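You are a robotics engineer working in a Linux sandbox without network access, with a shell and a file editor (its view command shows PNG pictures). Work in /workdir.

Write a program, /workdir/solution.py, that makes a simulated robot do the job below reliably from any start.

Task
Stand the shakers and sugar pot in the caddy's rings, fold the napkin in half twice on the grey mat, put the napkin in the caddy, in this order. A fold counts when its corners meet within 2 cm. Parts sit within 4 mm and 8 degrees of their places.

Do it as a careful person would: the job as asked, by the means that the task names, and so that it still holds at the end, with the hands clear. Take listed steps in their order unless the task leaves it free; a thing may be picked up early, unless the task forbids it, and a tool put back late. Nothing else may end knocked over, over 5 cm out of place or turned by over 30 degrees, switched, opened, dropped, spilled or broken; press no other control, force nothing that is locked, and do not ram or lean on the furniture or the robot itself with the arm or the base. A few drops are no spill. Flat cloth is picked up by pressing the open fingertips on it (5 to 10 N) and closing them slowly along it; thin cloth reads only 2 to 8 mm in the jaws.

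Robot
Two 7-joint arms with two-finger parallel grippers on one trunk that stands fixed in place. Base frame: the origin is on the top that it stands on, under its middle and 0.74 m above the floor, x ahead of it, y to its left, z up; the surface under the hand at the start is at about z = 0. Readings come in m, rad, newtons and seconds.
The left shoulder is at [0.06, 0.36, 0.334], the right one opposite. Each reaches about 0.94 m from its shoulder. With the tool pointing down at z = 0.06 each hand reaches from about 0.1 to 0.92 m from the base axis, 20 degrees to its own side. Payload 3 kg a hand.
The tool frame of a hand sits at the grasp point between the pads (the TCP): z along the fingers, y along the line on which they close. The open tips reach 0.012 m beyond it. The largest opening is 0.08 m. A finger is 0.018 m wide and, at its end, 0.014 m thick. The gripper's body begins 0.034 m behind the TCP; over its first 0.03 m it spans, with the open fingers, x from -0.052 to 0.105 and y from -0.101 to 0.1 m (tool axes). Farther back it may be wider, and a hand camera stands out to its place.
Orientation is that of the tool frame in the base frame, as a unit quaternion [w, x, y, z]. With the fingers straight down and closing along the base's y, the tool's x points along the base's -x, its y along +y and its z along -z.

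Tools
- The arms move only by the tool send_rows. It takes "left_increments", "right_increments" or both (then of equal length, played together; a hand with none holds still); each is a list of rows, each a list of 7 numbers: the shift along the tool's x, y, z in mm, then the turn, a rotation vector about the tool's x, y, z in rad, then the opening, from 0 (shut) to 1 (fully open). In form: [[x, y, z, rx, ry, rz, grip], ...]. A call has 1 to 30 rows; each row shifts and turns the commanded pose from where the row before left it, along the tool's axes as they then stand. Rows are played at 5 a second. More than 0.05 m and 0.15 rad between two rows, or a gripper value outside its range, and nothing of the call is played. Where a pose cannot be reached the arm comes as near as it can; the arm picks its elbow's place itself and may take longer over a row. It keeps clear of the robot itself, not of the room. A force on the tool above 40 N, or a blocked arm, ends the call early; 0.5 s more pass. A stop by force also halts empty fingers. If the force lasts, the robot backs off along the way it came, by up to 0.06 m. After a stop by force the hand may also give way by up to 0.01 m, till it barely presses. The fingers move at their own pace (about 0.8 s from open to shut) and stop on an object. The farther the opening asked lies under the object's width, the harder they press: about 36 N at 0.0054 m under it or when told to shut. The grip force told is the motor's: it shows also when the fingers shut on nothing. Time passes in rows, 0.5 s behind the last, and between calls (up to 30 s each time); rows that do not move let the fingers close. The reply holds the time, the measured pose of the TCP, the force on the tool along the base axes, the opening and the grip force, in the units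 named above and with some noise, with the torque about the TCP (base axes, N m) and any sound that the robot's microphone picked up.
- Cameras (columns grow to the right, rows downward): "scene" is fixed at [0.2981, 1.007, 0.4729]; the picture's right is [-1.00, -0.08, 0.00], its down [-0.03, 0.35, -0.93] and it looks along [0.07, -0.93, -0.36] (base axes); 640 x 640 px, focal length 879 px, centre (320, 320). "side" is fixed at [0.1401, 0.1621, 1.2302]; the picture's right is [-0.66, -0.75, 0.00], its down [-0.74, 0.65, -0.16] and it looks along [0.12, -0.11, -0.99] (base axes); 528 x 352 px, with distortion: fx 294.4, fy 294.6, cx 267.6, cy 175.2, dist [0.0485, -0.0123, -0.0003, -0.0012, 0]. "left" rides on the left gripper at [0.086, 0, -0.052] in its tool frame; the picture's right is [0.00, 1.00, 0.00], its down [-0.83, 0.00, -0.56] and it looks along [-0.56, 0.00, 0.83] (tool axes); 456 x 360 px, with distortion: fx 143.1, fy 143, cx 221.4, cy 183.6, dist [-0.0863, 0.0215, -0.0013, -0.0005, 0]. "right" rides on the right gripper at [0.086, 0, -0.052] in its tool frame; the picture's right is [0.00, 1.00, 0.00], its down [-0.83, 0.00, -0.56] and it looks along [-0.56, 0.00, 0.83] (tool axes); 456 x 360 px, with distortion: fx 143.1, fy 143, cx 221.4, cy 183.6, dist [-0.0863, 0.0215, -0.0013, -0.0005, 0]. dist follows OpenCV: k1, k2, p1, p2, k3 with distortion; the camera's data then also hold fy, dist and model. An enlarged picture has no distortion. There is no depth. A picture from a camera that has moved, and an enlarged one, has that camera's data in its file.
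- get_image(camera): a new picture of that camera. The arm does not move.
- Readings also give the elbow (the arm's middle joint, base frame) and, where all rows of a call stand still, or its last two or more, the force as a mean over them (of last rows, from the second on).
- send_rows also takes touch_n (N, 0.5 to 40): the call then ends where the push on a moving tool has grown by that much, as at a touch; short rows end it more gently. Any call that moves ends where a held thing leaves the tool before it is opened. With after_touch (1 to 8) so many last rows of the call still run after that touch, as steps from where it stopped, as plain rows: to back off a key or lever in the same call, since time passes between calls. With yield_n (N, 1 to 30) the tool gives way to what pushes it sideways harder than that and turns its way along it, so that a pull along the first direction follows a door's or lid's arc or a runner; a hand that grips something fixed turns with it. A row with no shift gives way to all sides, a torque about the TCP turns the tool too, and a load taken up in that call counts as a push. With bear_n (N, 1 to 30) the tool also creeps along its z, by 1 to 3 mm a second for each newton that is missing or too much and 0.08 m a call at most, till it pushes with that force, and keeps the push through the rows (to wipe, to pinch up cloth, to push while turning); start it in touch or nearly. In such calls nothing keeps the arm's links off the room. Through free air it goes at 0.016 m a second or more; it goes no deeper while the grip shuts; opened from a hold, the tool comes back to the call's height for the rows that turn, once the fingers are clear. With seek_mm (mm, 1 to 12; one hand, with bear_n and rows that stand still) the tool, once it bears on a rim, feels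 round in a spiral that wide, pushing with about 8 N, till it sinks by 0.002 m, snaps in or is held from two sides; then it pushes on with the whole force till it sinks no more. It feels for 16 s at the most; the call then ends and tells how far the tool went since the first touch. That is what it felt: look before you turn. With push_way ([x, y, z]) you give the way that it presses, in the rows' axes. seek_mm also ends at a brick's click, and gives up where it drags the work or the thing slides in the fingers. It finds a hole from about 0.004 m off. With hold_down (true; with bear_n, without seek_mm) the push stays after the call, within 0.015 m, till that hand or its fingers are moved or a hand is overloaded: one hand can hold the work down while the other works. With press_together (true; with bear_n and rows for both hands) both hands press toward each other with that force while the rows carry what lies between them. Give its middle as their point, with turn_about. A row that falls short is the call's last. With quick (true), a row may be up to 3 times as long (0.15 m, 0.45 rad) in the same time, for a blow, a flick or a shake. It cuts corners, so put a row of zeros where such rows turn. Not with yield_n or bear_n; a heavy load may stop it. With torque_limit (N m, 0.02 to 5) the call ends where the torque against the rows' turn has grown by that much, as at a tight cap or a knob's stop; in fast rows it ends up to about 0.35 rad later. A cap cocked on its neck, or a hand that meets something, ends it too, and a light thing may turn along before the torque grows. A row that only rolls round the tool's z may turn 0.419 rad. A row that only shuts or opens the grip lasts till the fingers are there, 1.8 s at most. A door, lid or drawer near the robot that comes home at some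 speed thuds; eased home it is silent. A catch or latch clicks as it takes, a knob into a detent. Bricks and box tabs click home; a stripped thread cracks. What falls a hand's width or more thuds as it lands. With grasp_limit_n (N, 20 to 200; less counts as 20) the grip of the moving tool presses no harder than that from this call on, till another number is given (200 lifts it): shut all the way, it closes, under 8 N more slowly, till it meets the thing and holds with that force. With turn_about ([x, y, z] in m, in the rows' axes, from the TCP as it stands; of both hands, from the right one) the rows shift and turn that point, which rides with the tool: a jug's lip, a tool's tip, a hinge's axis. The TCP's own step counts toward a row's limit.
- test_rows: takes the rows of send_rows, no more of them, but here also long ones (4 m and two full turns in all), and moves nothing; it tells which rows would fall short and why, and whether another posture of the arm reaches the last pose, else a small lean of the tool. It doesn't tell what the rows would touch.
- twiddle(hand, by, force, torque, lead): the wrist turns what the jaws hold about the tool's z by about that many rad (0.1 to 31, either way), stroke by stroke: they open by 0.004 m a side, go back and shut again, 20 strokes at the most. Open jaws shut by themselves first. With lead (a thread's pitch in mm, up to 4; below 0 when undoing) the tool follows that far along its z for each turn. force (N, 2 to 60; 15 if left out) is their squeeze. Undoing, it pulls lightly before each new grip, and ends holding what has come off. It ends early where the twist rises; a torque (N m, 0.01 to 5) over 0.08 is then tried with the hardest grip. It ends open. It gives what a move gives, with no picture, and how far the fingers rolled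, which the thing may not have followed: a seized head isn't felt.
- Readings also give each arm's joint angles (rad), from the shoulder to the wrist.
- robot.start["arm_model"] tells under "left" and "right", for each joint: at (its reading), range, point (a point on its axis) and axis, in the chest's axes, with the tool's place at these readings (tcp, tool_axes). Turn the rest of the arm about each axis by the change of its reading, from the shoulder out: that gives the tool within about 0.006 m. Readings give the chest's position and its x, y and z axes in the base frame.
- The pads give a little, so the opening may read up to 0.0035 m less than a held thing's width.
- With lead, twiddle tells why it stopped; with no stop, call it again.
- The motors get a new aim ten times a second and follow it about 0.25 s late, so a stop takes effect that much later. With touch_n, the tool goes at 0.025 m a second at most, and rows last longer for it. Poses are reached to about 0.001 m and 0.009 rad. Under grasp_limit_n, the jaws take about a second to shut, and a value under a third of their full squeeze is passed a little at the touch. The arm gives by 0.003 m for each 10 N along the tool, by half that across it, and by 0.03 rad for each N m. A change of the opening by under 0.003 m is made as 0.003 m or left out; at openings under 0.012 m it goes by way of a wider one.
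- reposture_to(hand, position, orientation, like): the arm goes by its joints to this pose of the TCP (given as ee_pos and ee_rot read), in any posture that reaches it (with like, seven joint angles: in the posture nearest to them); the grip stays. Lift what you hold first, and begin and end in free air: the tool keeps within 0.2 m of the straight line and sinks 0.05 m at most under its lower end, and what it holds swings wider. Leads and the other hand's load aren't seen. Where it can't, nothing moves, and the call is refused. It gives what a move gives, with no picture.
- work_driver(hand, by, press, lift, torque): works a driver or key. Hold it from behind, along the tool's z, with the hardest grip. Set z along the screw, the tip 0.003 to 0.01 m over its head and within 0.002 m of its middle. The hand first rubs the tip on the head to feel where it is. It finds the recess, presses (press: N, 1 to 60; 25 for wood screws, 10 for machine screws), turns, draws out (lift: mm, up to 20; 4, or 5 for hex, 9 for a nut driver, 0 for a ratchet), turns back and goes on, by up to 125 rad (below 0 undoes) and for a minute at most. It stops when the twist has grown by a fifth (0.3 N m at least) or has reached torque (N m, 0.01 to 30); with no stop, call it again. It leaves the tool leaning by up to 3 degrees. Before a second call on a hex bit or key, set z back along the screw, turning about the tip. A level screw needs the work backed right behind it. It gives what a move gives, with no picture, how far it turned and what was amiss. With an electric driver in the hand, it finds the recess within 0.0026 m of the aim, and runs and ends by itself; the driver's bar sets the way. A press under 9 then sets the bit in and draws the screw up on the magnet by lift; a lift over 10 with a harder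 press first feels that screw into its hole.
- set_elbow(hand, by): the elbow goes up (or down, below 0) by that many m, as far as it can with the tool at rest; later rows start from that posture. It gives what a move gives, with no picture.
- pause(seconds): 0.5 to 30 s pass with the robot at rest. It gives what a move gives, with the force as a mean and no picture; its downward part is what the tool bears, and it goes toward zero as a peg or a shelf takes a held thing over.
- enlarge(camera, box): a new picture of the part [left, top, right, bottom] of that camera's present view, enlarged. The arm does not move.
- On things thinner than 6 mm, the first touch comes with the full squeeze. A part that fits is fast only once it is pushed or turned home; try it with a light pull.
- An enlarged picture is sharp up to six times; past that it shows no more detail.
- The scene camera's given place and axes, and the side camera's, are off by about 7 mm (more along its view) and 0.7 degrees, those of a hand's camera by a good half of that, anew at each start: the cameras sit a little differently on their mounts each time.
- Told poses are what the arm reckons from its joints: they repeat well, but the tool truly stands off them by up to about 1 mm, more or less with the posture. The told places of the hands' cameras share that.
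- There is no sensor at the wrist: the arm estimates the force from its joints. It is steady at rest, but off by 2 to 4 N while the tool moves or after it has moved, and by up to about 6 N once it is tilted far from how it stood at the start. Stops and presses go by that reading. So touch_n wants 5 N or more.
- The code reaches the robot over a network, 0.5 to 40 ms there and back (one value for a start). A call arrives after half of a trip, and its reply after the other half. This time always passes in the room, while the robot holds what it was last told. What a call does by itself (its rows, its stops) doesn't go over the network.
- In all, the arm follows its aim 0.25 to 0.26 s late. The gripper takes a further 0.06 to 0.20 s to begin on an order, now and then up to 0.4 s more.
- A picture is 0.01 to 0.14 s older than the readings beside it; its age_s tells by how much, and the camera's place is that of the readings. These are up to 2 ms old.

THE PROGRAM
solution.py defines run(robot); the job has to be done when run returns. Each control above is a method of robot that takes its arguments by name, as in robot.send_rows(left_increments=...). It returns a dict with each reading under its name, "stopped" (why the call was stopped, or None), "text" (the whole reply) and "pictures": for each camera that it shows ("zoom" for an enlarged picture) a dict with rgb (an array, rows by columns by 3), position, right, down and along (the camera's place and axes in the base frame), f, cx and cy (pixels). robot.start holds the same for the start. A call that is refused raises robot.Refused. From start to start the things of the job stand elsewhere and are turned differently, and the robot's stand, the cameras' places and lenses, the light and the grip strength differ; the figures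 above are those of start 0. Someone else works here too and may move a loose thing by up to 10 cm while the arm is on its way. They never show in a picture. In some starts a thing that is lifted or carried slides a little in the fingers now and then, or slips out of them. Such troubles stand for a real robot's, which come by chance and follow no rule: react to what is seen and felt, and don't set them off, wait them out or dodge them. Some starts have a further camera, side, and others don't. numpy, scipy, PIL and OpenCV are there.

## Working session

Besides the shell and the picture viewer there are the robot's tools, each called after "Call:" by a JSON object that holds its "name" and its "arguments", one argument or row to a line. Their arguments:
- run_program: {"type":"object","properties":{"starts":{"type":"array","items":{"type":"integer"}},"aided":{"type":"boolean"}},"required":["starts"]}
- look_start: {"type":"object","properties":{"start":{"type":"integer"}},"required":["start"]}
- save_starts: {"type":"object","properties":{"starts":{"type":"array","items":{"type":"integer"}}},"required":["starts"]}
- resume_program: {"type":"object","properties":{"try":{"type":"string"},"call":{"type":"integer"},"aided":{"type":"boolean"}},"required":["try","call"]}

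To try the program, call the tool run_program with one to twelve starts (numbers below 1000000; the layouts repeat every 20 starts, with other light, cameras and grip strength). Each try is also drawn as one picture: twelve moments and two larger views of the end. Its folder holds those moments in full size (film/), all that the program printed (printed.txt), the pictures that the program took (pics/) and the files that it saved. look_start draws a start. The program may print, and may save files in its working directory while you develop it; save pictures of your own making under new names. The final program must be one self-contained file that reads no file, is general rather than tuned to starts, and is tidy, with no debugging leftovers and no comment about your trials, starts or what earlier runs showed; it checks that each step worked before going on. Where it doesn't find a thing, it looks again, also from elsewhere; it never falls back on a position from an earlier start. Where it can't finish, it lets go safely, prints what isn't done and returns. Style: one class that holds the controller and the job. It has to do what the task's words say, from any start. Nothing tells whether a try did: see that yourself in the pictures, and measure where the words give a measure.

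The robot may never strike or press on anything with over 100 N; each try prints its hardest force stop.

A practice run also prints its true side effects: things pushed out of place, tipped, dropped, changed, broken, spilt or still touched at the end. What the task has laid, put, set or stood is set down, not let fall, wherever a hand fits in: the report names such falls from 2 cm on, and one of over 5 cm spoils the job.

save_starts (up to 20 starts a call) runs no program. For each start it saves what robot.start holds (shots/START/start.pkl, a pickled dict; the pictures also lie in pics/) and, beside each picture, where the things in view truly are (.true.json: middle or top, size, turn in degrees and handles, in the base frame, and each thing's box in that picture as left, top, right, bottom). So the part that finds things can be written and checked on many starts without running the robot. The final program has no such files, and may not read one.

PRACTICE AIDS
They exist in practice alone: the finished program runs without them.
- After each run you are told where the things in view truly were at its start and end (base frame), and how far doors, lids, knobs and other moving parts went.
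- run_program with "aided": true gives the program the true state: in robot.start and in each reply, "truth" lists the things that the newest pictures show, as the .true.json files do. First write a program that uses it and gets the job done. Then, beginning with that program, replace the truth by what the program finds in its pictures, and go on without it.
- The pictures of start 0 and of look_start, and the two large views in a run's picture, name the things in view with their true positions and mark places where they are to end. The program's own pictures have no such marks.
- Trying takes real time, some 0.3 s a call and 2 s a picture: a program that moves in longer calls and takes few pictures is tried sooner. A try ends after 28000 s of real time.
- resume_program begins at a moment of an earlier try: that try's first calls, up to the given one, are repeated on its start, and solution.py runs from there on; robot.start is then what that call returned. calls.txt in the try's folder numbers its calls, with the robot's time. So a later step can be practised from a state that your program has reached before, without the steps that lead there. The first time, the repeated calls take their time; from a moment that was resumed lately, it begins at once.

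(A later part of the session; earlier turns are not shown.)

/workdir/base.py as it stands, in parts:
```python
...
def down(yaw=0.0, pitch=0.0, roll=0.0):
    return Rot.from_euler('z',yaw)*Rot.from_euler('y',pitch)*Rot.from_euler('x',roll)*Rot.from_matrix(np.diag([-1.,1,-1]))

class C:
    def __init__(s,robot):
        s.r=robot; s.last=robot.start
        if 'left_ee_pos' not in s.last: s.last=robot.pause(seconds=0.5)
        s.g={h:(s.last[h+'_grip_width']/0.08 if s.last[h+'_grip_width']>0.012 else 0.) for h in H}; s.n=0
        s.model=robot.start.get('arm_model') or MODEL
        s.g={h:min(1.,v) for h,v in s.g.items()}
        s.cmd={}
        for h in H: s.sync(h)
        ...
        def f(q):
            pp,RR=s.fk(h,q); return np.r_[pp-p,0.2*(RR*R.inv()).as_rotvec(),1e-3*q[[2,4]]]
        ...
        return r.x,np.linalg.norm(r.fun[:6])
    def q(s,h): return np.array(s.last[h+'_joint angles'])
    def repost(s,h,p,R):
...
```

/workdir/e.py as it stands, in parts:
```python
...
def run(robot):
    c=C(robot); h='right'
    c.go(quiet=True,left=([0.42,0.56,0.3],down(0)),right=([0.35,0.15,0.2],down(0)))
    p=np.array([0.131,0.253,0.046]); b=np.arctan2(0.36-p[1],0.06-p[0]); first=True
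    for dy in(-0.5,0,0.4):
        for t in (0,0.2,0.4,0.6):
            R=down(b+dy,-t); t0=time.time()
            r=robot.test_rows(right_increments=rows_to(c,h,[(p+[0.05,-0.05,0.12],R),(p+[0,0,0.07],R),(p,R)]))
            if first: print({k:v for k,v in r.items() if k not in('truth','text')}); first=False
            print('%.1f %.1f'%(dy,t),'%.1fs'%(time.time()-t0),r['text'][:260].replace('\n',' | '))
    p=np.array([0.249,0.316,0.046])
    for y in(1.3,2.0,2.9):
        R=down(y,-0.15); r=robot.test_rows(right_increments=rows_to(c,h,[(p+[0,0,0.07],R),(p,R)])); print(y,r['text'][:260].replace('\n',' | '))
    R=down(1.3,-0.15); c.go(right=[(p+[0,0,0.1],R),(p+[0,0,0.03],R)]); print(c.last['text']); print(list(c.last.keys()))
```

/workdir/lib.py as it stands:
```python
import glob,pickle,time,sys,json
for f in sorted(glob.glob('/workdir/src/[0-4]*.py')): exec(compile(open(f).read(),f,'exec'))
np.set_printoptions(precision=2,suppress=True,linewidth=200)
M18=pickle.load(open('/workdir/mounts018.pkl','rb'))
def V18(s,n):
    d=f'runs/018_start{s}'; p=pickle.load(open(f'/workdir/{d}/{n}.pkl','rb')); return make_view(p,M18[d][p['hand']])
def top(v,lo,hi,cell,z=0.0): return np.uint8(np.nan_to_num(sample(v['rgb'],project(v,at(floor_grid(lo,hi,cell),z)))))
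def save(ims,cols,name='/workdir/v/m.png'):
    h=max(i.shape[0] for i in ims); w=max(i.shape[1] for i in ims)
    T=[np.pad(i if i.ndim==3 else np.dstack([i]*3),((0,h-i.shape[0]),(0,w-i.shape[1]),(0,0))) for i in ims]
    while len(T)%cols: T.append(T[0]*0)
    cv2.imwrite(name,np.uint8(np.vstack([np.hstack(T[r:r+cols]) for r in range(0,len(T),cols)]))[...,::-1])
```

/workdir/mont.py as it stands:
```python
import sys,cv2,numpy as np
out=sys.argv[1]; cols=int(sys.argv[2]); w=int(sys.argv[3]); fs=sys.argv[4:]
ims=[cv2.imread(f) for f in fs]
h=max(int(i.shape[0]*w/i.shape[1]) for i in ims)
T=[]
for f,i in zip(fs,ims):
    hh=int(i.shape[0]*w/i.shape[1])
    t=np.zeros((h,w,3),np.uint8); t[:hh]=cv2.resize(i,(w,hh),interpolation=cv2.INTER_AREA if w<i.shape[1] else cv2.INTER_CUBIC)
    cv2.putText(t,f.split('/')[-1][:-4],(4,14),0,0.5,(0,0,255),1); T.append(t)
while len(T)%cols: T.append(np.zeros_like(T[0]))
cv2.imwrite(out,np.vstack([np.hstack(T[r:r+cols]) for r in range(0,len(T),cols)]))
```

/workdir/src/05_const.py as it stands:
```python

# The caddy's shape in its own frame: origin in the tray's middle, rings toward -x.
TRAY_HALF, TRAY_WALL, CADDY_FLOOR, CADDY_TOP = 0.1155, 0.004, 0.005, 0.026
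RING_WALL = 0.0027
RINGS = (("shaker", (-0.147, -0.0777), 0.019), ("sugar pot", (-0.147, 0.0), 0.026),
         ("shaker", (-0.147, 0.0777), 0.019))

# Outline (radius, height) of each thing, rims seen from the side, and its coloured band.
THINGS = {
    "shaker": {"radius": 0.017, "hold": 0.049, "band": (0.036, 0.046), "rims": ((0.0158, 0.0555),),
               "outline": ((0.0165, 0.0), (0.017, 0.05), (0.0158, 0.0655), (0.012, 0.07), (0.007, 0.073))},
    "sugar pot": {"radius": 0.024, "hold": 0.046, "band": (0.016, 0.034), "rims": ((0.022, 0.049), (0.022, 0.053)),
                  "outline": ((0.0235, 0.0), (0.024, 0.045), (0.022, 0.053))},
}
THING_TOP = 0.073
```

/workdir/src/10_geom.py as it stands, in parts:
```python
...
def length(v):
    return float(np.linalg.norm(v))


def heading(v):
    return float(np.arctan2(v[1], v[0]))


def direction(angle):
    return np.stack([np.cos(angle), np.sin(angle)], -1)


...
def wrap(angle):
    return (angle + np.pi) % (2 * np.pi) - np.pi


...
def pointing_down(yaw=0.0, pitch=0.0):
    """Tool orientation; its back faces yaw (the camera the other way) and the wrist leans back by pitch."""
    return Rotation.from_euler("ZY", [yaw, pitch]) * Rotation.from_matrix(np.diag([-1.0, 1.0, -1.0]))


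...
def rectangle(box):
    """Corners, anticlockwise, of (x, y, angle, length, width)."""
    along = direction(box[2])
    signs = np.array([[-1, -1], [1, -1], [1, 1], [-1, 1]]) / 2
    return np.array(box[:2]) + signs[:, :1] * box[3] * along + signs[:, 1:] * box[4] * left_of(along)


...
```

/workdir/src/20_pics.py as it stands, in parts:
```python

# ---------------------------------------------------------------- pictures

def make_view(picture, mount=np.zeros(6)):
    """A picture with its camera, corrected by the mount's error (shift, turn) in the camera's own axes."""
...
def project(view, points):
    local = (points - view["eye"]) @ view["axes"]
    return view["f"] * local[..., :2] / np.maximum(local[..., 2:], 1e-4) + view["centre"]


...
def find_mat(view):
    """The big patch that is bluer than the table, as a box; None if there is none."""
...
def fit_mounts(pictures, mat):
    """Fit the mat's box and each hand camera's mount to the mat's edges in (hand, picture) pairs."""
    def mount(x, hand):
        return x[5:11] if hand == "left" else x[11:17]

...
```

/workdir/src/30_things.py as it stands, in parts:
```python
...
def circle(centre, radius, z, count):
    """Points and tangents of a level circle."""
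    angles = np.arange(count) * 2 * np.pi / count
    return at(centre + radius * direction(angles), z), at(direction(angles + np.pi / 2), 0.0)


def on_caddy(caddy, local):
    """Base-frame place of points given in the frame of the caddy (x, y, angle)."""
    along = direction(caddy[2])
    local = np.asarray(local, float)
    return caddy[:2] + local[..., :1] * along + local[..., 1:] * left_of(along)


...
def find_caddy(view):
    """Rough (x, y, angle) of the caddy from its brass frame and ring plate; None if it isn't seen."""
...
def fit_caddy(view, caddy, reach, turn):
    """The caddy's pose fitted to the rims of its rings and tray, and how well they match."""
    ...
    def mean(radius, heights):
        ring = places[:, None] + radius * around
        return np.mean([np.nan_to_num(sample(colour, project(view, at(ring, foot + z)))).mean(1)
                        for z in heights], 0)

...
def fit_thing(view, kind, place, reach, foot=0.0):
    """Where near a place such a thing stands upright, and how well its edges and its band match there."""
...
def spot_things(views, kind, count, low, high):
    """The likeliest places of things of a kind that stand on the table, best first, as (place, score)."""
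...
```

```bash
cd /workdir && cat > src/45_hand.py <<'E'


# ---------------------------------------------------------------- the hand's room

def hand_points(opening):
    """Points on the fingers, body, camera and wrist, in the tool frame."""
    def block(xs, ys, zs):
        return np.stack(np.meshgrid(xs, ys, zs), -1).reshape(-1, 3)

    across = np.linspace(-0.101, 0.101, 15)
    parts = [block((-0.009, 0.009), np.outer((-1, 1), (opening / 2, opening / 2 + thick)).ravel(), z)
             for z, thick in ((0.012, 0.014), (-0.011, 0.02), (-0.034, 0.028))]
    parts += [block((-0.02, 0.0, 0.02), across, -0.034), block((-0.032, 0.032), across, (-0.05, -0.08, -0.11)),
              block(-0.052, (-0.02, 0.02), (-0.05, -0.085)),
              block((0.05, 0.07, 0.088, 0.105), (-0.015, 0.015), (-0.047, -0.066))]
    parts += [circle(np.zeros(2), 0.05, z, 10)[0] for z in (-0.12, -0.17, -0.22, -0.27)]
    return np.concatenate(parts)


def clearance(points, posts, fence):
    """Least distance of some points from upright posts (x, y, radius, bottom, top) and from the plane x = fence."""
    posts = np.asarray(posts, float)[:, None]
    beside = np.linalg.norm(points[:, :2] - posts[..., :2], axis=2) - posts[..., 2]
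    above = np.maximum(points[:, 2] - posts[..., 4], posts[..., 3] - points[:, 2])
    return min(np.maximum(beside, above).min(), fence - points[:, 0].max())
E
cat > src/60_ctrl.py <<'E'


class CaddyJob:
    """The controller of the two arms and their cameras, and the steps of the job."""

    def __init__(self, robot):
        self.robot = robot
        self.reading = start = robot.start
        self.opening = {hand: FULL_OPENING for hand in HANDS}
        self.shoulder = {hand: np.add(start["arm_model"][hand]["point"][0], start["chest position"]) for hand in HANDS}
        self.lens = {hand: (start["pictures"][hand], self.position(hand), self.rotation(hand)) for hand in HANDS}
        self.mount = {hand: np.zeros(6) for hand in HANDS}
        self.mat = self.caddy = None
        self.loose = []
        self.filled = set()

    # ------------------------------------------------------------ moving

    def position(self, hand):
        return np.array(self.reading[hand + "_ee_pos"])

    def rotation(self, hand):
        return Rotation.from_quat(np.roll(self.reading[hand + "_ee_rot"], -1))

    def width(self, hand):
        return self.reading[hand + "_grip_width"]

    def bearing(self, hand, place):
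        """The direction in which a place lies from the hand's shoulder."""
        return heading(place[:2] - self.shoulder[hand][:2])

    def wrist_turn(self, hand, place, yaw):
        """How far the wrist is turned from the middle of its range with the hand's back facing yaw."""
        return wrap(yaw - self.bearing(hand, place) - WRIST_MIDDLE[hand])

    def reaches(self, hand, position, rotation):
        """A quick estimate of whether the arm can take a pose."""
        wrist = position - rotation.apply(0.207 * UP) - self.shoulder[hand]
        turn = self.wrist_turn(hand, position, heading(rotation.apply([-1.0, 0.0, 0.0])))
        return length(wrist) < 0.79 and length(wrist[:2]) > 0.33 and abs(turn) < WRIST_RANGE

    def rows_for(self, paths, step, turn):
        """Rows that take hands together through waypoints (position, rotation, opening); None keeps a part."""
        now = {hand: (self.position(hand), self.rotation(hand), self.opening[hand]) for hand in paths}
        rows = {hand: [] for hand in paths}
        for leg in zip(*paths.values()):
            goal = {hand: [old if new is None else new for old, new in zip(now[hand], (*point, None, None))]
                    for hand, point in zip(paths, leg)}
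            shift = {hand: goal[hand][0] - now[hand][0] for hand in paths}
            swing = {hand: (now[hand][1].inv() * goal[hand][1]).as_rotvec() for hand in paths}
            count = int(np.ceil(max(max(length(shift[hand]) / step, length(swing[hand]) / turn, 1) for hand in paths)))
            for hand in paths:
                for k, opening in enumerate(np.linspace(now[hand][2], goal[hand][2], count + 1)[1:]):
                    rotation = now[hand][1] * Rotation.from_rotvec(swing[hand] * k / count)
                    rows[hand].append([*rotation.inv().apply(shift[hand]) * 1000 / count, *swing[hand] / count,
                                       np.clip(opening / FULL_OPENING, 0, 1)])
            now = goal
        return {hand: np.array(rows[hand]) for hand in paths}, {hand: now[hand][0] for hand in paths}

    def move(self, paths, step=0.045, turn=0.14, **options):
        """Play waypoints. Returns whether an asked-for touch ended the move; any other stop is an error."""
        rows, ends = self.rows_for(paths, step, turn)
        for first in range(0, len(next(iter(rows.values()))), 30):
            part = {hand: rows[hand][first:first + 30] for hand in paths}
            self.reading = self.robot.send_rows(**{hand + "_increments": part[hand].tolist() for hand in paths},
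                                                **options)
            self.opening.update({hand: part[hand][-1, 6] * FULL_OPENING for hand in paths})
            stopped = self.reading["stopped"]
            if stopped and ("as was asked" in stopped or "seek_mm" in options):
                return True
            if stopped:
                raise RuntimeError(stopped)
        if "bear_n" not in options and any(length(self.position(hand) - ends[hand]) > 0.015 for hand in paths):
            raise RuntimeError("an arm fell short of its aim")
        return False

    def route(self, hand, position, rotation, opening=None, height=CLEAR_HEIGHT):
        """Waypoints to a pose: up, across with the wrist turning inside its range, and down."""
        here, facing = self.position(hand), self.rotation(hand)
        start, end = at(here, max(here[2], height)), at(position, max(position[2], height))
        yaws = [heading(r.apply([-1.0, 0.0, 0.0])) for r in (facing, rotation)]
        swing = (self.wrist_turn(hand, end, yaws[1]) + self.bearing(hand, end)
                 - self.wrist_turn(hand, start, yaws[0]) - self.bearing(hand, start))
        leans = [Rotation.from_euler("z", -yaw) * r for yaw, r in zip(yaws, (facing, rotation))]
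        halfway = Rotation.from_euler("z", yaws[0] + swing / 2) * Rotation.concatenate(leans).mean()
        middle = (start + end) / 2 - self.shoulder[hand]
        middle[:2] *= max(1.0, min(0.42, *(length((p - self.shoulder[hand])[:2]) for p in (start, end)))
                          / length(middle[:2]))
        return [(start,), (self.shoulder[hand] + middle, halfway, opening), (end, rotation), (position,)]

    def travel(self, hand, position, rotation, opening=None, height=CLEAR_HEIGHT, step=0.045):
        self.move({hand: self.route(hand, position, rotation, opening, height)}, step)

    def feasible(self, hand, waypoints):
        rows, _ = self.rows_for({hand: waypoints}, 0.2, 0.6)
        return "fall short" not in self.robot.test_rows(**{hand + "_increments": rows[hand].tolist()})["text"]

    def set_opening(self, openings, **options):
        self.move({hand: [(None, None, opening)] * 3 for hand, opening in openings.items()}, **options)

    def park(self, hand):
        """Take a hand out of the other's way, with its elbow upright."""
        side = 1.0 if hand == "left" else -1.0
        place = at(self.shoulder[hand][:2] + 0.38 * direction(0.6 * side), 0.3)
        rotation = pointing_down(0.6 * side)
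        if length(self.position(hand) - place) > 0.02:
            self.travel(hand, place, rotation, FULL_OPENING)
        if np.abs(self.reading[hand + "_joint angles"])[[2, 4]].max() > 0.3:
            self.reading = self.robot.reposture_to(hand=hand, position=place.tolist(),
                                                   orientation=np.roll(rotation.as_quat(), 1).tolist(),
                                                   like=[-0.6, -0.4, 0.0, 2.6, 0.0, 0.9, 0.0])

    # ------------------------------------------------------------ looking

    def look(self, hand, centre, half, top=0.0):
        """An enlarged view, by a hand's camera, of the box round a place on the table."""
        picture, position, rotation = self.lens[hand]
        points = np.array([at(centre[:2] + half * np.array([x, y]), z)
                           for x in (-1, 0, 1) for y in (-1, 0, 1) for z in (0.0, top)])
        as_at_start = position + (rotation * self.rotation(hand).inv()).apply(points - self.position(hand))
        lens = make_view(picture)
        rays = np.clip((project(lens, as_at_start) - lens["centre"]) / lens["f"], -2, 2)
        square = (rays ** 2).sum(1, keepdims=True)
        pixels = lens["centre"] + lens["f"] * rays * (1 + picture["dist"][0] * square + picture["dist"][1] * square ** 2)
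        size = np.array(picture["rgb"].shape[1::-1])
        low = np.clip(pixels.min(0), 0, size - 40)
        box = np.r_[low, np.clip(pixels.max(0), low + 40, size)]
        zoom = self.robot.enlarge(camera=hand, box=box.astype(int).tolist())["pictures"]["zoom"]
        return make_view(zoom, self.mount[hand])

    def look_from_above(self, hand, centre, half, shift=(0.05, 0.0), yaw=0.0, pitch=0.3, top=0.0):
        self.travel(hand, at(centre[:2] + np.array(shift), 0.33), pointing_down(yaw, pitch), FULL_OPENING)
        return self.look(hand, centre, half, top)

    def find_workplace(self):
        """Find the mat, and learn from its edges how the hands' cameras sit on their mounts."""
        self.park("left")
        for centre in ((0.4, -0.25), (0.4, -0.05), (0.4, -0.45), (0.35, 0.1)):
            mat = find_mat(self.look_from_above("right", np.array(centre), 0.45))
            if mat is not None:
                break
        else:
            raise RuntimeError("the mat wasn't found")
        pictures = []
        for hand, shift, yaw, pitch in (("right", (0.1, -0.11), 0.0, 0.45), ("right", (0.1, 0.13), 0.0, 0.35),
                                        ("right", (0.05, 0.08), np.pi / 2, 0.45), ("left", (0.02, 0.23), 0.0, 0.3),
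                                        ("left", (0.02, 0.13), -np.pi / 2, 0.3)):
            if hand == "left":
                self.park("right")
            view = self.look_from_above(hand, mat, mat[3:] / 2 + 0.05, shift, yaw, pitch)
            pictures.append((hand, view["picture"]))
        self.mat, self.mount, share = fit_mounts(pictures, mat)
        if share < 0.4:
            raise RuntimeError("the mat's edges weren't seen clearly")
        self.park("left")
E
cat > src/70_stand.py <<'E'

    # ------------------------------------------------------------ the shakers and the pot

    def locate_caddy(self):
        for centre in ((0.42, 0.1), (0.42, 0.28), (0.42, -0.08)):
            view = self.look_from_above("right", np.array(centre), 0.36)
            rough = find_caddy(view)
            if rough is None:
                continue
            caddy, match = fit_caddy(self.look("right", on_caddy(rough, (-0.03, 0.0)), 0.17, CADDY_TOP), rough, 0.01, 0.05)
            if match > 0.58:
                self.caddy = caddy
                return
        raise RuntimeError("the caddy wasn't found")

    def ring_place(self, ring):
        return on_caddy(self.caddy, RINGS[ring][1])

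    def fence(self):
        """How far ahead the hands may go: little beyond the mat and the caddy."""
        return max(rectangle(self.mat)[:, 0].max(), self.caddy[0] + TRAY_HALF) + 0.05

    def survey(self):
        """Find the shakers and the pot that aren't in the rings yet."""
        wanted = [kind for ring, (kind, _, _) in enumerate(RINGS) if ring not in self.filled]
        views = []
        for hand, centre, shift in SURVEY_POSES:
            self.park(OTHER[hand])
            views.append(self.look_from_above(hand, np.array(centre), 0.25, shift, top=THING_TOP))
            if len(views) > 1:
                self.loose = find_things(views, wanted, [self.ring_place(ring) for ring in self.filled])
                if len(self.loose) == len(wanted):
                    return

    def posts(self, taken):
        """What a hand must keep clear of: the robot's own parts, the caddy and the things but for one."""
        posts = [(0.0, 0.0, 0.08, 0.0, 0.14), (*self.caddy[:2], 0.2, 0.0, CADDY_TOP - 0.01)]
        for x, y, z in self.shoulder.values():
            posts += [(x, y, 0.075, 0.0, z), (x, y, 0.13, z - 0.07, z + 0.1)]
        things = [thing for thing in self.loose if thing is not taken]
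        things += [(RINGS[ring][0], self.ring_place(ring)) for ring in self.filled]
        return posts + [(*place, THINGS[kind]["radius"], 0.0, THING_TOP + CADDY_FLOOR) for kind, place in things]

    def hand_yaws(self, hand, position, pitch, opening, posts):
        """The yaws with which a hand fits at a place, best first, as (merit, yaw)."""
        points, fence, options = hand_points(opening), self.fence(), []
        for turn in np.arange(-11, 12) * np.pi / 12:
            yaw = self.bearing(hand, position) + turn
            rotation = pointing_down(yaw, pitch)
            if self.reaches(hand, position, rotation):
                room = clearance(position + rotation.apply(points), posts, fence)
                if room > 0.002:
                    options.append((min(room, 0.012) + 0.1 * min(room, 0.04) - 0.0012 * abs(turn), yaw))
        return sorted(options, reverse=True)

    def plan_transfer(self, thing):
        """A hand, a ring and the tool's rotations for taking and for setting down a thing; None if there are none."""
        kind, place = thing
        shape, posts, plans = THINGS[kind], self.posts(thing), []
        grasp = at(place, shape["hold"])
        rings = [ring for ring in range(len(RINGS)) if RINGS[ring][0] == kind and ring not in self.filled]
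        for hand in HANDS:
            for pitch in (0.0, 0.2, -0.2, 0.4, -0.4, -0.6):
                goals = [(merit - 0.002 * ring, yaw, ring) for ring in rings for merit, yaw in self.hand_yaws(
                    hand, at(self.ring_place(ring), shape["hold"] + CADDY_FLOOR), pitch, 2 * shape["radius"] + 0.014, posts)]
                for merit, yaw in self.hand_yaws(hand, grasp, pitch, 2 * shape["radius"] + 0.026, posts) if goals else ():
                    plans.append((merit + max(goals)[0] - 0.006 * abs(pitch), hand, pitch, yaw, *max(goals)[1:]))
        for _, hand, pitch, yaw, last_yaw, ring in sorted(plans, reverse=True)[:40]:
            taking, setting = pointing_down(yaw, pitch), pointing_down(last_yaw, pitch)
            self.park(OTHER[hand])
            goal = at(self.ring_place(ring), grasp[2])
            if self.feasible(hand, self.route(hand, grasp, taking) + [
                    (at(grasp, CLEAR_HEIGHT),), (at(goal, CLEAR_HEIGHT), setting), (goal,)]):
                return hand, ring, taking, setting
        return None

    def take_thing(self, hand, thing, rotation):
        kind, place = thing
        shape = THINGS[kind]
        self.travel(hand, at(place, CLEAR_HEIGHT), rotation, 2 * shape["radius"] + 0.026)
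        place, edges, _ = fit_thing(self.look(hand, place, 0.06, THING_TOP), kind, place, 0.02)
        if edges < 0.6:
            raise RuntimeError(f"the {kind} isn't where it was")
        self.move({hand: [(at(place, THING_TOP + 0.022),)]})
        if self.move({hand: [(at(place, shape["hold"]),)]}, touch_n=9):
            raise RuntimeError(f"the hand met something on its way down to the {kind}")
        self.set_opening({hand: 0.0}, grasp_limit_n=30)
        if abs(self.width(hand) - 2 * shape["radius"]) > 0.006:
            raise RuntimeError(f"the {kind} wasn't caught")

    def set_in_ring(self, hand, ring, rotation):
        kind = RINGS[ring][0]
        shape = THINGS[kind]
        seated = shape["hold"] + CADDY_FLOOR
        self.travel(hand, at(self.ring_place(ring), seated + 0.04), rotation, step=0.03)
        view = self.look(hand, on_caddy(self.caddy, (-0.11, 0.0)), np.array([0.08, 0.13]), CADDY_TOP)
        caddy, match = fit_caddy(view, self.caddy, 0.005, 0.016)
        print("caddy", caddy, match)
        self.look(hand, self.ring_place(ring), 0.04, 0.1)
        place = self.ring_place(ring)
        self.move({hand: [(at(place, seated + CADDY_TOP + 0.002),)]})
        self.move({hand: [(at(place, seated - 0.005),)]}, touch_n=6)
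        if self.position(hand)[2] > seated + 0.012:
            self.move({hand: [(None,)] * 2}, bear_n=8, seek_mm=6)
        if self.position(hand)[2] > seated + 0.012:
            raise RuntimeError(f"the {kind} didn't go into its ring")
        self.set_opening({hand: 2 * shape["radius"] + 0.014})
        self.move({hand: [(at(self.position(hand), CLEAR_HEIGHT),)]})
        found, edges, _ = fit_thing(self.look(hand, place, 0.05, THING_TOP), kind, place, 0.008, CADDY_FLOOR)
        print("seated", found - place, edges)
        self.filled.add(ring)

    def stand_things(self):
        self.locate_caddy()
        for _ in range(9):
            if len(self.filled) == len(RINGS):
                return
            if not self.loose:
                self.survey()
            try:
                for thing in sorted(self.loose, key=lambda thing: (thing[0], -thing[1][0])):
                    plan = self.plan_transfer(thing)
                    if plan:
                        hand, ring, taking, setting = plan
                        self.take_thing(hand, thing, taking)
                        self.set_in_ring(hand, ring, setting)
                        self.loose = [other for other in self.loose if other is not thing]
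                        break
                else:
                    raise RuntimeError("no way to take a thing was found")
            except RuntimeError as trouble:
                print(trouble)
                self.loose = []
                self.withdraw()

    def withdraw(self):
        for hand in HANDS:
            self.set_opening({hand: min(FULL_OPENING, self.width(hand) + 0.014)})
            self.move({hand: [(at(self.position(hand), max(CLEAR_HEIGHT, self.position(hand)[2])),)]})
E
python3 - <<'E'
p='/workdir/src/05_const.py'; s=open(p).read()
s='''OTHER = {"left": "right", "right": "left"}
FULL_OPENING, CLEAR_HEIGHT = 0.08, 0.15
WRIST_MIDDLE, WRIST_RANGE = {"left": -0.785, "right": 0.785}, 2.7
SURVEY_POSES = (("right", (0.28, 0.24), (0.12, -0.27)), ("right", (0.28, 0.24), (0.15, 0.0)),
                ("left", (0.28, 0.24), (0.15, 0.25)), ("right", (0.3, -0.1), (0.15, -0.1)),
                ("left", (0.45, 0.25), (0.0, -0.05)))
'''+s
open(p,'w').write(s)
E
cat > t.py <<'E'
from lib import *
def find_things(views, wanted, taken):
    out=[]
    for kind in sorted(set(wanted)):
        for place,score in spot_things(views,kind,8,(0.0,0.0),(0.6,0.5)):
            fits=[fit_thing(v,kind,place,0.014) for v in views]
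            out.append((kind,place,score,fits))
    return out
for s in (0,2,9,11,12,13,16,18):
    vs=[V18(s,'survey0'),V18(s,'survey1')]
    T=[t for t in json.load(open(f'shots/{s}/pics/000_side.true.json'))['things'] if t['name'] in THINGS]
    t0=time.time(); R=find_things(vs,['shaker','sugar pot'],[]); print(s,time.time()-t0)
    for kind in THINGS:
        L=[]
        for k,place,score,fits in R:
            if k!=kind: continue
            d=min(length(np.array(t['centre'][:2])-place) for t in T if t['name']==k)
            L.append(('*' if d<0.02 else ' ')+'%.2f/'%score+','.join('%.2f'%f[1] for f in fits)+'/%d'%(1000*length(fits[0][0]-fits[1][0])))
        print('  ',' '.join(L[:6]))
E
python3 t.py
```

```text
0 2.2457330226898193
   *0.49/0.73,0.74/0 *0.37/0.75,0.79/0  0.08/0.67,0.26/20  0.06/0.42,0.19/12  0.05/0.51,0.55/2  0.04/0.48,0.38/31
   *0.46/0.75,0.84/1  0.16/0.73,0.64/2  0.14/0.61,0.61/4  0.01/0.74,0.72/7  0.00/0.68,0.68/21  0.00/0.68,0.68/21
2 2.463207960128784
   *0.52/0.81,0.83/1 *0.22/0.68,0.75/2  0.11/0.68,0.31/25  0.08/0.48,0.53/3  0.06/0.67,0.65/16  0.05/0.60,0.40/43
   *0.19/0.77,0.79/2  0.07/0.66,0.64/4  0.07/0.70,0.64/32  0.01/0.71,0.74/1  0.00/0.69,0.68/19  0.00/0.69,0.68/19
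9 2.110048532485962
   *0.60/0.73,0.80/1 *0.35/0.73,0.79/1  0.08/0.62,0.60/0  0.07/0.56,0.38/30  0.07/0.73,0.64/4  0.07/0.55,0.30/16
   *0.46/0.77,0.84/1  0.15/0.59,0.63/3  0.14/0.64,0.65/0  0.02/0.73,0.71/16  0.00/0.52,0.26/18  0.00/0.71,0.29/4
11 2.4953877925872803
   *0.37/0.71,0.72/0  0.09/0.67,0.18/8 *0.07/0.79,0.71/3  0.06/0.60,0.55/2  0.04/0.49,0.55/0  0.03/0.55,0.47/27
   *0.31/0.81,0.80/0  0.13/0.69,0.58/1  0.11/0.65,0.61/1  0.00/0.74,0.70/9  0.00/0.73,0.62/15  0.00/0.73,0.62/15
12 2.0109598636627197
   *0.45/0.73,0.74/2 *0.11/0.69,0.69/5  0.10/0.71,0.24/34  0.08/0.68,0.40/36  0.07/0.43,0.66/14  0.05/0.66,0.53/16
   *0.29/0.74,0.81/1  0.13/0.63,0.66/4  0.11/0.60,0.51/7  0.00/0.69,0.65/30  0.00/0.72,0.64/18  0.00/0.72,0.64/18
13 2.251171112060547
   *0.58/0.76,0.76/1 *0.21/0.76,0.70/1  0.11/0.70,0.30/4  0.08/0.55,0.34/28  0.08/0.58,0.66/21  0.07/0.49,0.53/0
   *0.27/0.77,0.81/1  0.09/0.75,0.69/3  0.08/0.61,0.55/6  0.01/0.71,0.66/32  0.00/0.73,0.72/8  0.00/0.69,0.66/17
16 2.3513941764831543
   *0.29/0.65,0.74/10  0.07/0.55,0.24/20  0.06/0.32,0.14/17  0.05/0.58,0.50/2  0.04/0.62,0.67/13  0.04/0.52,0.21/19
   *0.34/0.70,0.81/1  0.13/0.65,0.61/0  0.13/0.61,0.53/4  0.01/0.52,0.51/3  0.00/0.71,0.67/9  0.00/0.68,0.62/23
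18 2.6067636013031006
   *0.51/0.75,0.80/3  0.13/0.49,0.26/3 *0.09/0.80,0.71/8  0.09/0.71,0.34/19  0.09/0.43,0.48/8  0.09/0.33,0.58/1
   *0.33/0.79,0.81/3  0.13/0.69,0.61/0  0.11/0.69,0.57/12  0.00/0.77,0.72/3  0.00/0.72,0.72/7  0.00/0.72,0.69/16
```

```bash
cd /workdir && cat >> src/30_things.py <<'E'


def find_things(views, wanted, taken):
    """Those of the wanted kinds that several views show standing on the table, as (kind, place)."""
    found = []
    for kind in THINGS:
        candidates = []
        for spot, _ in spot_things(views, kind, 6, (0.0, -0.3), (0.7, 0.55)) if kind in wanted else ():
            if all(length(spot - place) > 0.03 for place in taken):
                fits = sorted((fit_thing(view, kind, spot, 0.012) for view in views), key=lambda fit: -fit[1] * fit[2])
                (place, edges, band), (other, other_edges, other_band) = fits[:2]
                print("   cand", kind, (place * 1000).round(), ["%.2f/%.2f" % f[1:] for f in fits], round(1000 * length(place - other)))
                if min(edges, other_edges) > 0.55 and band + other_band > 0.45 and length(place - other) < 0.012:
                    candidates.append((band + other_band, tuple((place + other) / 2)))
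        found += [(kind, np.array(place)) for _, place in sorted(candidates, reverse=True)[:wanted.count(kind)]]
    return found
E
cat > dev.py <<'E'


# ================= dev harness
import pickle, time, builtins, traceback, sys
np.set_printoptions(precision=4, suppress=True, linewidth=220)
_LOG = None
_R = None
def print(*a):
    global _LOG
    if _LOG is None: _LOG = open('log.txt', 'w')
    builtins.print('[%d %.0fs]' % (_R.n, _R.t), *a, file=_LOG, flush=True)
def say(*a): builtins.print(*a)
class Proxy:
    def __init__(s, robot):
        global _R
        _R = s; s.r = robot; s.start = robot.start; s.Refused = robot.Refused; s.n = 0; s.t = 0; s.truth = robot.start.get('truth'); s.job = None
    def __getattr__(s, name):
        f = getattr(s.r, name)
        def call(**k):
            r = f(**k); s.n += 1; s.t = r.get('t', s.t)
            if r.get('truth'): s.truth = r['truth']
            if name != 'test_rows':
                extra = [l for l in r['text'].split('\n') if l and not l.startswith(('left_', 'right_', 'chest', 't:', 'left joints', 'right joints', 'stops so far', 'zoom', 'picture'))]
                if extra and name not in ('enlarge', 'get_image'): print('   >>', sys._getframe(2).f_code.co_name, ' | '.join(extra)[:230])
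            elif 'fall short' in r['text']: print('   test', r['text'][:110])
            for cam, p in r.get('pictures', {}).items():
                j = s.job
                pickle.dump({**p, 'truth': r.get('truth'), 'hand': k.get('camera'), 'mount': j.mount.get(k.get('camera'), np.zeros(6)), 'mat': j.mat, 'caddy': j.caddy,
                             'poses': {h: (j.position(h), j.rotation(h).as_matrix(), j.width(h)) for h in HANDS}}, open('p%03d.pkl' % s.n, 'wb'))
                print('   pic', k.get('camera'), sys._getframe(2).f_code.co_name)
            return r
        return call
def begin(robot, state=None):
    """state: folder of an earlier try, when resuming"""
    P = Proxy(robot)
    if state:
        st = pickle.load(open(state + '/state.pkl', 'rb')); P.start = pickle.load(open(state + '/start.pkl', 'rb'))
    job = CaddyJob(P); P.job = job
    if state:
        job.__dict__.update(st); job.reading = P.pause(seconds=0.5)
        job.opening = {h: (job.width(h) if job.width(h) > 0.008 else 0.0) for h in HANDS}
    pickle.dump({k: v for k, v in P.start.items()}, open('start.pkl', 'wb'))
    return job
def keep(job):
    pickle.dump({k: v for k, v in job.__dict__.items() if k not in ('robot', 'reading', 'opening', 'lens')}, open('state.pkl', 'wb')); print('KEEP')
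def guarded(f):
    def run(robot):
        try: f(robot)
        except Exception:
            print(traceback.format_exc()); say('EXC', traceback.format_exc()[-300:])
    return run
E
cat > e.py <<'E'
@guarded
def run(robot):
    job=begin(robot)
    job.find_workplace(); print('mat',job.mat,job.mount)
    job.stand_things(); keep(job)
    say('filled',job.filled,_R.t)
E
cat > mk.sh <<'E'
cd /workdir; cat src/[0-8]*.py dev.py e.py > solution.py; python3 -c "import ast;ast.parse(open('solution.py').read())"; python3 -m pyflakes solution.py 2>/dev/null | grep -v "imported but\|redefinition" | head
E
sh mk.sh
```

```text
(no output)
```

Call:
{"name": "run_program", "arguments": {
  "starts": [0,9,12,13],
  "aided": true
}}

```text
start 0: the program ran to its end; ended at 189 s after 129 calls; force stops 0; side effects: none; picture: runs/021_start0/film.png
truly, at the start (base frame, m): shaker middle [0.137, 0.21, 0.037], turned 102.0 degrees; shaker middle [0.464, 0.287, 0.037], turned 108.0 degrees; sugar pot middle [0.249, 0.316, 0.037], turned 91.0 degrees; napkin middle [0.276, 0.108, 0.014], its own corners [[0.219, 0.187, 0.001], [0.19, 0.031, 0.001], [0.351, 0.022, 0.001], [0.353, 0.205, 0.001]], 30% lying open; grey mat top [0.4, -0.285, 0.0], turned 90.0 degrees; caddy top [0.575, 0.125, 0.005], turned 90.0 degrees; caddy middle [0.544, 0.125, 0.013], turned 90.0 degrees
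truly, at the end (base frame, m): shaker middle [0.428, 0.202, 0.042], turned 62.0 degrees; shaker middle [0.427, 0.048, 0.042], turned 99.0 degrees; sugar pot middle [0.193, 0.321, 0.023], turned 81.0 degrees; napkin middle [0.276, 0.108, 0.014], its own corners [[0.219, 0.187, 0.001], [0.19, 0.031, 0.001], [0.351, 0.022, 0.001], [0.353, 0.205, 0.001]], 30% lying open; grey mat top [0.4, -0.285, 0.0], turned 90.0 degrees; caddy top [0.575, 0.125, 0.005], turned 90.0 degrees; caddy middle [0.544, 0.125, 0.013], turned 90.0 degrees
filled {0, 2} 189.3

start 9: the program ran to its end; ended at 94 s after 66 calls; force stops 0; side effects: none; picture: runs/021_start9/film.png
truly, at the start (base frame, m): shaker middle [0.17, 0.244, 0.037], turned 77.0 degrees; shaker middle [0.234, 0.257, 0.037], turned 87.0 degrees; sugar pot middle [0.266, 0.326, 0.037], turned 115.0 degrees; napkin middle [0.276, 0.108, 0.014], its own corners [[0.219, 0.187, 0.001], [0.19, 0.031, 0.001], [0.351, 0.022, 0.001], [0.353, 0.205, 0.001]], 30% lying open; grey mat top [0.4, -0.285, 0.0], turned 90.0 degrees; caddy top [0.575, 0.125, 0.005], turned 90.0 degrees; caddy middle [0.544, 0.125, 0.013], turned 90.0 degrees
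truly, at the end (base frame, m): shaker middle [0.428, 0.202, 0.042], turned 39.0 degrees; shaker middle [0.428, 0.047, 0.042], turned 106.0 degrees; sugar pot middle [0.427, 0.125, 0.042], turned 95.0 degrees; napkin middle [0.276, 0.108, 0.014], its own corners [[0.219, 0.187, 0.001], [0.19, 0.031, 0.001], [0.351, 0.022, 0.001], [0.353, 0.205, 0.001]], 30% lying open; grey mat top [0.4, -0.285, 0.0], turned 90.0 degrees; caddy top [0.575, 0.125, 0.005], turned 90.0 degrees; caddy middle [0.544, 0.125, 0.013], turned 90.0 degrees
filled {0, 1, 2} 94.0

start 12: the program ran to its end; ended at 107 s after 73 calls; force stops 0; side effects: none; picture: runs/021_start12/film.png
truly, at the start (base frame, m): shaker middle [0.131, 0.253, 0.037], turned 100.0 degrees; shaker middle [0.294, 0.264, 0.037], turned 99.0 degrees; sugar pot middle [0.385, 0.342, 0.037], turned 108.0 degrees; napkin middle [0.276, 0.108, 0.014], its own corners [[0.219, 0.187, 0.001], [0.19, 0.031, 0.001], [0.351, 0.022, 0.001], [0.353, 0.205, 0.001]], 30% lying open; grey mat top [0.4, -0.285, 0.0], turned 90.0 degrees; caddy top [0.575, 0.125, 0.005], turned 90.0 degrees; caddy middle [0.544, 0.125, 0.013], turned 90.0 degrees
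truly, at the end (base frame, m): shaker middle [0.427, 0.202, 0.042], turned 29.0 degrees; shaker middle [0.428, 0.046, 0.042], turned 77.0 degrees; sugar pot middle [0.428, 0.124, 0.042], turned 96.0 degrees; napkin middle [0.276, 0.108, 0.014], its own corners [[0.219, 0.187, 0.001], [0.19, 0.031, 0.001], [0.351, 0.022, 0.001], [0.353, 0.205, 0.001]], 30% lying open; grey mat top [0.4, -0.285, 0.0], turned 90.0 degrees; caddy top [0.575, 0.125, 0.005], turned 90.0 degrees; caddy middle [0.544, 0.125, 0.013], turned 90.0 degrees
filled {0, 1, 2} 106.8

start 13: the program ran to its end; ended at 297 s after 172 calls; force stops 0; side effects: none; picture: runs/021_start13/film.png
truly, at the start (base frame, m): shaker middle [0.132, 0.218, 0.037], turned 95.0 degrees; shaker middle [0.311, 0.205, 0.037], turned 75.0 degrees; sugar pot middle [0.24, 0.234, 0.037], turned 127.0 degrees; napkin middle [0.226, 0.058, 0.014], its own corners [[0.169, 0.137, 0.001], [0.14, -0.019, 0.001], [0.301, -0.028, 0.001], [0.303, 0.155, 0.001]], 30% lying open; grey mat top [0.35, -0.335, 0.0], turned 90.0 degrees; caddy top [0.525, 0.075, 0.005], turned 90.0 degrees; caddy middle [0.494, 0.075, 0.013], turned 90.0 degrees
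truly, at the end (base frame, m): shaker middle [0.15, 0.174, 0.016], turned 16.0 degrees; shaker middle [0.379, -0.002, 0.042], turned 58.0 degrees; sugar pot middle [0.24, 0.234, 0.037], turned 127.0 degrees; napkin middle [0.226, 0.058, 0.014], its own corners [[0.168, 0.136, 0.001], [0.14, -0.019, 0.001], [0.301, -0.028, 0.001], [0.303, 0.155, 0.001]], 30% lying open; grey mat top [0.35, -0.335, 0.0], turned 90.0 degrees; caddy top [0.525, 0.075, 0.005], turned 90.0 degrees; caddy middle [0.494, 0.075, 0.013], turned 90.0 degrees
filled {0} 297.1
```

```bash
cd /workdir && grep -v "pic " runs/021_start0/log.txt | cut -c1-250 | head -50; echo ======; grep -v "pic " runs/021_start13/log.txt | cut -c1-250 | head -60
```

```text
[16 30s] mat [ 0.4008 -0.2851  0.0002  0.4503  0.5398] {'left': array([-0.0018,  0.0017,  0.0034, -0.0083,  0.0002, -0.0047]), 'right': array([ 0.0043,  0.0025,  0.0099,  0.0044,  0.0032, -0.0037])}
[23 39s]    cand shaker [138. 210.] ['0.73/0.64', '0.74/0.52'] 1
[23 39s]    cand shaker [464. 288.] ['0.81/0.70', '0.64/0.19'] 1
[23 39s]    cand shaker [478. 275.] ['0.47/0.26', '0.70/-0.02'] 14
[23 39s]    cand shaker [128. 202.] ['0.42/0.25', '0.42/0.07'] 1
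[23 39s]    cand shaker [140. 198.] ['0.44/0.14', '0.64/0.00'] 10
[23 39s]    cand shaker [665.   3.] ['0.72/0.06', '0.00/0.00'] 22
[23 39s]    cand sugar pot [249. 317.] ['0.83/0.62', '0.74/0.20'] 2
[23 39s]    cand sugar pot [258. 315.] ['0.54/0.54', '0.74/0.06'] 5
[23 39s]    cand sugar pot [237. 306.] ['0.48/0.47', '0.56/0.11'] 1
[23 39s]    cand sugar pot [254. 310.] ['0.67/0.49', '0.68/0.00'] 4
[23 39s]    cand sugar pot [244. 335.] ['0.51/0.45', '0.60/0.09'] 8
[23 39s]    cand sugar pot [524. -10.] ['0.67/0.00', '0.52/0.00'] 9
[31 53s] caddy [ 0.5758  0.125  -0.0026] 0.6197825031748603
[34 56s]    >> set_in_ring stopped in row 1 (right hand): the force on the tool changed by as much as was asked; the commanded pose now lies on the row's line, as far along as the tool got
[37 58s] seated [-0.0002  0.0005] 0.8247644360658207
[45 70s] caddy [ 0.576   0.1252 -0.0002] 0.6549077265063722
[48 73s]    >> set_in_ring stopped in row 1 (right hand): the force on the tool changed by as much as was asked; the commanded pose now lies on the row's line, as far along as the tool got
[51 75s] seated [ 0.0012 -0.0005] 0.7520773757218521
[52 75s]    test right hand would fall short: row 3, 4, 5 (row 3: the arm would meet the other arm; short by 0.012 m and 0.017 
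[59 85s]    >> travel stopped in row 5 (right hand): the held thing left the tool; the commanded pose is now the measured one
[59 85s] stopped in row 5 (right hand): the held thing left the tool; the commanded pose is now the measured one
[67 96s]    cand sugar pot [197. 329.] ['0.49/0.88', '0.53/0.78'] 9
[67 96s]    cand sugar pot [198. 337.] ['0.45/0.86', '0.55/0.63'] 4
[67 96s]    cand sugar pot [209. 322.] ['0.57/0.76', '0.70/-0.12'] 4
[67 96s]    cand sugar pot [185. 310.] ['0.50/0.52', '0.44/0.38'] 2
[67 96s]    cand sugar pot [191. 347.] ['0.46/0.68', '0.55/0.41'] 3
[67 96s]    cand sugar pot [211. 288.] ['0.45/0.17', '0.54/-0.28'] 15
[70 102s] the sugar pot isn't where it was
[78 113s]    cand sugar pot [198. 329.] ['0.51/0.86', '0.53/0.79'] 10
[78 113s]    cand sugar pot [198. 335.] ['0.47/0.86', '0.56/0.63'] 5
[78 113s]    cand sugar pot [208. 319.] ['0.59/0.69', '0.70/-0.08'] 2
[78 113s]    cand sugar pot [186. 310.] ['0.48/0.53', '0.43/0.41'] 1
[78 113s]    cand sugar pot [170. 321.] ['0.43/0.38', '0.43/0.32'] 7
[78 113s]    cand sugar pot [193. 347.] ['0.44/0.69', '0.55/0.44'] 4
[81 118s] the sugar pot isn't where it was
[89 130s]    cand sugar pot [187. 333.] ['0.53/0.79', '0.48/0.86'] 9
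[89 130s]    cand sugar pot [198. 335.] ['0.44/0.85', '0.54/0.65'] 5
[89 130s]    cand sugar pot [209. 319.] ['0.59/0.71', '0.71/-0.13'] 2
[89 130s]    cand sugar pot [185. 310.] ['0.49/0.53', '0.45/0.37'] 5
[89 130s]    cand sugar pot [170. 326.] ['0.41/0.38', '0.43/0.32'] 3
[89 130s]    cand sugar pot [190. 347.] ['0.43/0.65', '0.55/0.44'] 0
[92 135s] the sugar pot isn't where it was
[100 146s]    cand sugar pot [187. 333.] ['0.53/0.77', '0.55/0.69'] 21
[100 146s]    cand sugar pot [198. 336.] ['0.46/0.86', '0.55/0.67'] 4
[100 146s]    cand sugar pot [210. 322.] ['0.57/0.75', '0.69/-0.08'] 4
[100 146s]    cand sugar pot [185. 310.] ['0.50/0.51', '0.45/0.41'] 0
[100 146s]    cand sugar pot [170. 327.] ['0.41/0.40', '0.43/0.32'] 4
[100 146s]    cand sugar pot [192. 347.] ['0.45/0.67', '0.54/0.43'] 3
[103 152s] the sugar pot isn't where it was
======
[16 30s] mat [ 0.3498 -0.3349  0.0029  0.4497  0.5399] {'left': array([-0.001 , -0.0009, -0.0053,  0.0006, -0.0074,  0.0016]), 'right': array([-0.0022,  0.0002,  0.0075,  0.0022,  0.0026, -0.0026])}
[23 40s]    cand shaker [130. 214.] ['0.77/0.70', '0.77/0.64'] 5
[23 40s]    cand shaker [308. 202.] ['0.77/0.65', '0.77/0.15'] 5
[23 40s]    cand shaker [663. 496.] ['0.75/0.23', '0.00/0.00'] 19
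[23 40s]    cand shaker [675. 499.] ['0.67/0.03', '0.00/0.00'] 1
[23 40s]    cand shaker [122. 207.] ['0.46/0.27', '0.44/0.03'] 3
[23 40s]    cand shaker [338. 196.] ['0.44/0.11', '0.55/-0.00'] 15
[23 40s]    cand sugar pot [238. 232.] ['0.84/0.43', '0.78/0.09'] 3
[23 40s]    cand sugar pot [250. 226.] ['0.57/0.28', '0.76/0.00'] 11
[23 40s]    cand sugar pot [226. 225.] ['0.49/0.42', '0.55/0.00'] 5
[23 40s]    cand sugar pot [239. 255.] ['0.46/0.18', '0.61/0.05'] 8
[23 40s]    cand sugar pot [242. 214.] ['0.48/0.06', '0.62/0.00'] 6
[23 40s]    cand sugar pot [ 342. -185.] ['0.00/0.00', '0.48/0.00'] 38
[32 58s] caddy [0.5242 0.0754 0.0011] 0.7395746773870622
[35 61s]    >> set_in_ring stopped in row 1 (left hand): the force on the tool changed by as much as was asked; the commanded pose now lies on the row's line, as far along as the tool got
[38 64s] seated [-0.0008  0.0013] 0.8700028951906915
[40 68s]    test right hand would fall short: row 6, 7, 8 (row 6: the arm would meet the other arm; short by 0.006 m and 0.017 
[47 80s]    >> travel right hand out of reach, approached as far as the arm can: row 4 (row 4: the arm would meet the robot's body; short by 0.025 m and 0.0 rad)
[47 80s] an arm fell short of its aim
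[55 90s]    cand shaker [131. 217.] ['0.77/0.71', '0.77/0.64'] 1
[55 90s]    cand shaker [702. 488.] ['0.75/0.20', '0.00/0.00'] 27
[55 90s]    cand shaker [657. 483.] ['0.71/0.08', '0.00/0.00'] 27
[55 90s]    cand shaker [126. 206.] ['0.44/0.28', '0.42/0.12'] 0
[55 90s]    cand shaker [134. 238.] ['0.52/0.15', '0.48/0.03'] 5
[55 90s]    cand sugar pot [239. 235.] ['0.83/0.46', '0.77/0.15'] 1
[55 90s]    cand sugar pot [238. 226.] ['0.62/0.27', '0.61/0.16'] 2
[55 90s]    cand sugar pot [254. 229.] ['0.55/0.30', '0.68/0.00'] 16
[55 90s]    cand sugar pot [248. 222.] ['0.64/0.08', '0.57/0.07'] 6
[55 90s]    cand sugar pot [242. 251.] ['0.50/0.35', '0.64/0.07'] 9
[55 90s]    cand sugar pot [218. 231.] ['0.41/0.29', '0.55/0.00'] 4
[56 90s]    test right hand would fall short: row 4, 5, 6, 7, 8 (row 4: the arm would meet the other arm; short by 0.051 m and 
[57 90s]    test right hand would fall short: row 7, 9 (row 7: the arm would meet the other arm; short by 0.009 m and 0.07 rad;
[58 90s]    test right hand would fall short: row 4, 5, 6, 7, 8 (row 4: the arm would meet the other arm; short by 0.06 m and 0
[59 90s]    test right hand would fall short: row 7, 9 (row 7: the arm would meet the other arm; short by 0.024 m and 0.192 rad
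[60 90s]    test right hand would fall short: row 4, 5, 6, 7, 8 (row 4: the arm would meet the other arm; short by 0.043 m and 
[61 90s]    test right hand would fall short: row 3, 4, 5 (row 3: the arm would meet the other arm; short by 0.015 m and 0.017 
[68 104s]    >> travel stopped in row 4 (right hand): the held thing left the tool; the commanded pose is now the measured one
[68 104s] stopped in row 4 (right hand): the held thing left the tool; the commanded pose is now the measured one
[76 116s]    cand shaker [156. 172.] ['0.60/0.31', '0.61/0.10'] 29
[76 116s]    cand shaker [154. 171.] ['0.57/0.32', '0.58/0.20'] 12
[76 116s]    cand shaker [162. 162.] ['0.68/0.23', '0.71/-0.00'] 25
[76 116s]    cand shaker [657. 492.] ['0.74/0.08', '0.00/0.00'] 28
[76 116s]    cand shaker [694. 509.] ['0.65/0.09', '0.00/0.00'] 17
[76 116s]    cand sugar pot [239. 235.] ['0.83/0.46', '0.78/0.10'] 2
[76 116s]    cand sugar pot [230. 230.] ['0.53/0.46', '0.58/0.08'] 3
[76 116s]    cand sugar pot [254. 227.] ['0.56/0.25', '0.67/-0.00'] 19
[76 116s]    cand sugar pot [249. 222.] ['0.63/0.08', '0.54/0.09'] 6
[76 116s]    cand sugar pot [240. 255.] ['0.49/0.25', '0.62/0.06'] 7
[76 116s]    cand sugar pot [ 332. -130.] ['0.46/0.00', '0.38/0.00'] 23
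[80 130s]    cand shaker [170. 171.] ['0.63/0.30', '0.60/0.31', '0.61/0.10'] 14
[80 130s]    cand shaker [162. 163.] ['0.56/0.35', '0.66/0.25', '0.64/0.18'] 2
[80 130s]    cand shaker [180. 161.] ['0.64/0.17', '0.70/0.14', '0.58/0.00'] 4
[80 130s]    cand shaker [102. 410.] ['0.42/0.09', '0.37/0.08', '0.44/0.00'] 12
[80 130s]    cand shaker [395.   1.] ['0.86/0.15', '0.73/0.16', '0.77/0.00'] 2
[80 130s]    cand sugar pot [239. 235.] ['0.83/0.46', '0.82/0.45', '0.78/0.10'] 2
[80 130s]    cand sugar pot [256. 233.] ['0.52/0.34', '0.56/0.25', '0.67/0.00'] 6
[80 130s]    cand sugar pot [230. 230.] ['0.53/0.46', '0.55/0.31', '0.58/0.08'] 12
[80 130s]    cand sugar pot [222. 239.] ['0.44/0.33', '0.47/0.28', '0.51/0.00'] 4
[80 130s]    cand sugar pot [236. 222.] ['0.64/0.49', '0.56/0.11', '0.63/0.08'] 3
[80 130s]    cand sugar pot [240. 255.] ['0.49/0.25', '0.62/0.06', '0.66/0.00'] 7
```

```bash
cd /workdir && grep "pic " runs/021_start0/log.txt | sed -n '17,26p' | tr '\n' ';'; echo; grep "pic " runs/021_start13/log.txt | sed -n '13,22p' | tr '\n' ';'; cat pk.py
```

```text
[46 70s]    pic right set_in_ring;[51 75s]    pic right set_in_ring;[55 78s]    pic right take_thing;[65 93s]    pic right look_from_above;[67 96s]    pic right look_from_above;[70 102s]    pic right take_thing;[76 110s]    pic right look_from_above;[78 113s]    pic right look_from_above;[81 118s]    pic right take_thing;[87 127s]    pic right look_from_above;
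[33 58s]    pic left set_in_ring;[38 64s]    pic left set_in_ring;[43 73s]    pic right take_thing;[53 87s]    pic right look_from_above;[55 90s]    pic right look_from_above;[64 97s]    pic right take_thing;[74 113s]    pic right look_from_above;[76 116s]    pic right look_from_above;[80 130s]    pic left look_from_above;[84 139s]    pic right take_thing;import sys,pickle,cv2,numpy as np,subprocess,os
cols,w=sys.argv[1:3]; fs=[]
os.makedirs('/tmp/pk',exist_ok=True)
for f in sys.argv[3:]:
    o='/tmp/pk/'+f.split('/')[-2].split('_')[-1]+'_'+f.split('/')[-1][:-4]+'.png'; cv2.imwrite(o,pickle.load(open(f,'rb'))['rgb'][...,::-1]); fs.append(o)
subprocess.run(['python','/workdir/mont.py','/workdir/v/m.png',cols,w]+fs)
```

```bash
cd /workdir && a=runs/021_start0; b=runs/021_start13; python3 pk.py 3 456 $a/p065.pkl $a/p067.pkl $a/p046.pkl $b/p074.pkl $b/p076.pkl $b/p080.pkl
```

```text
(no output)
```

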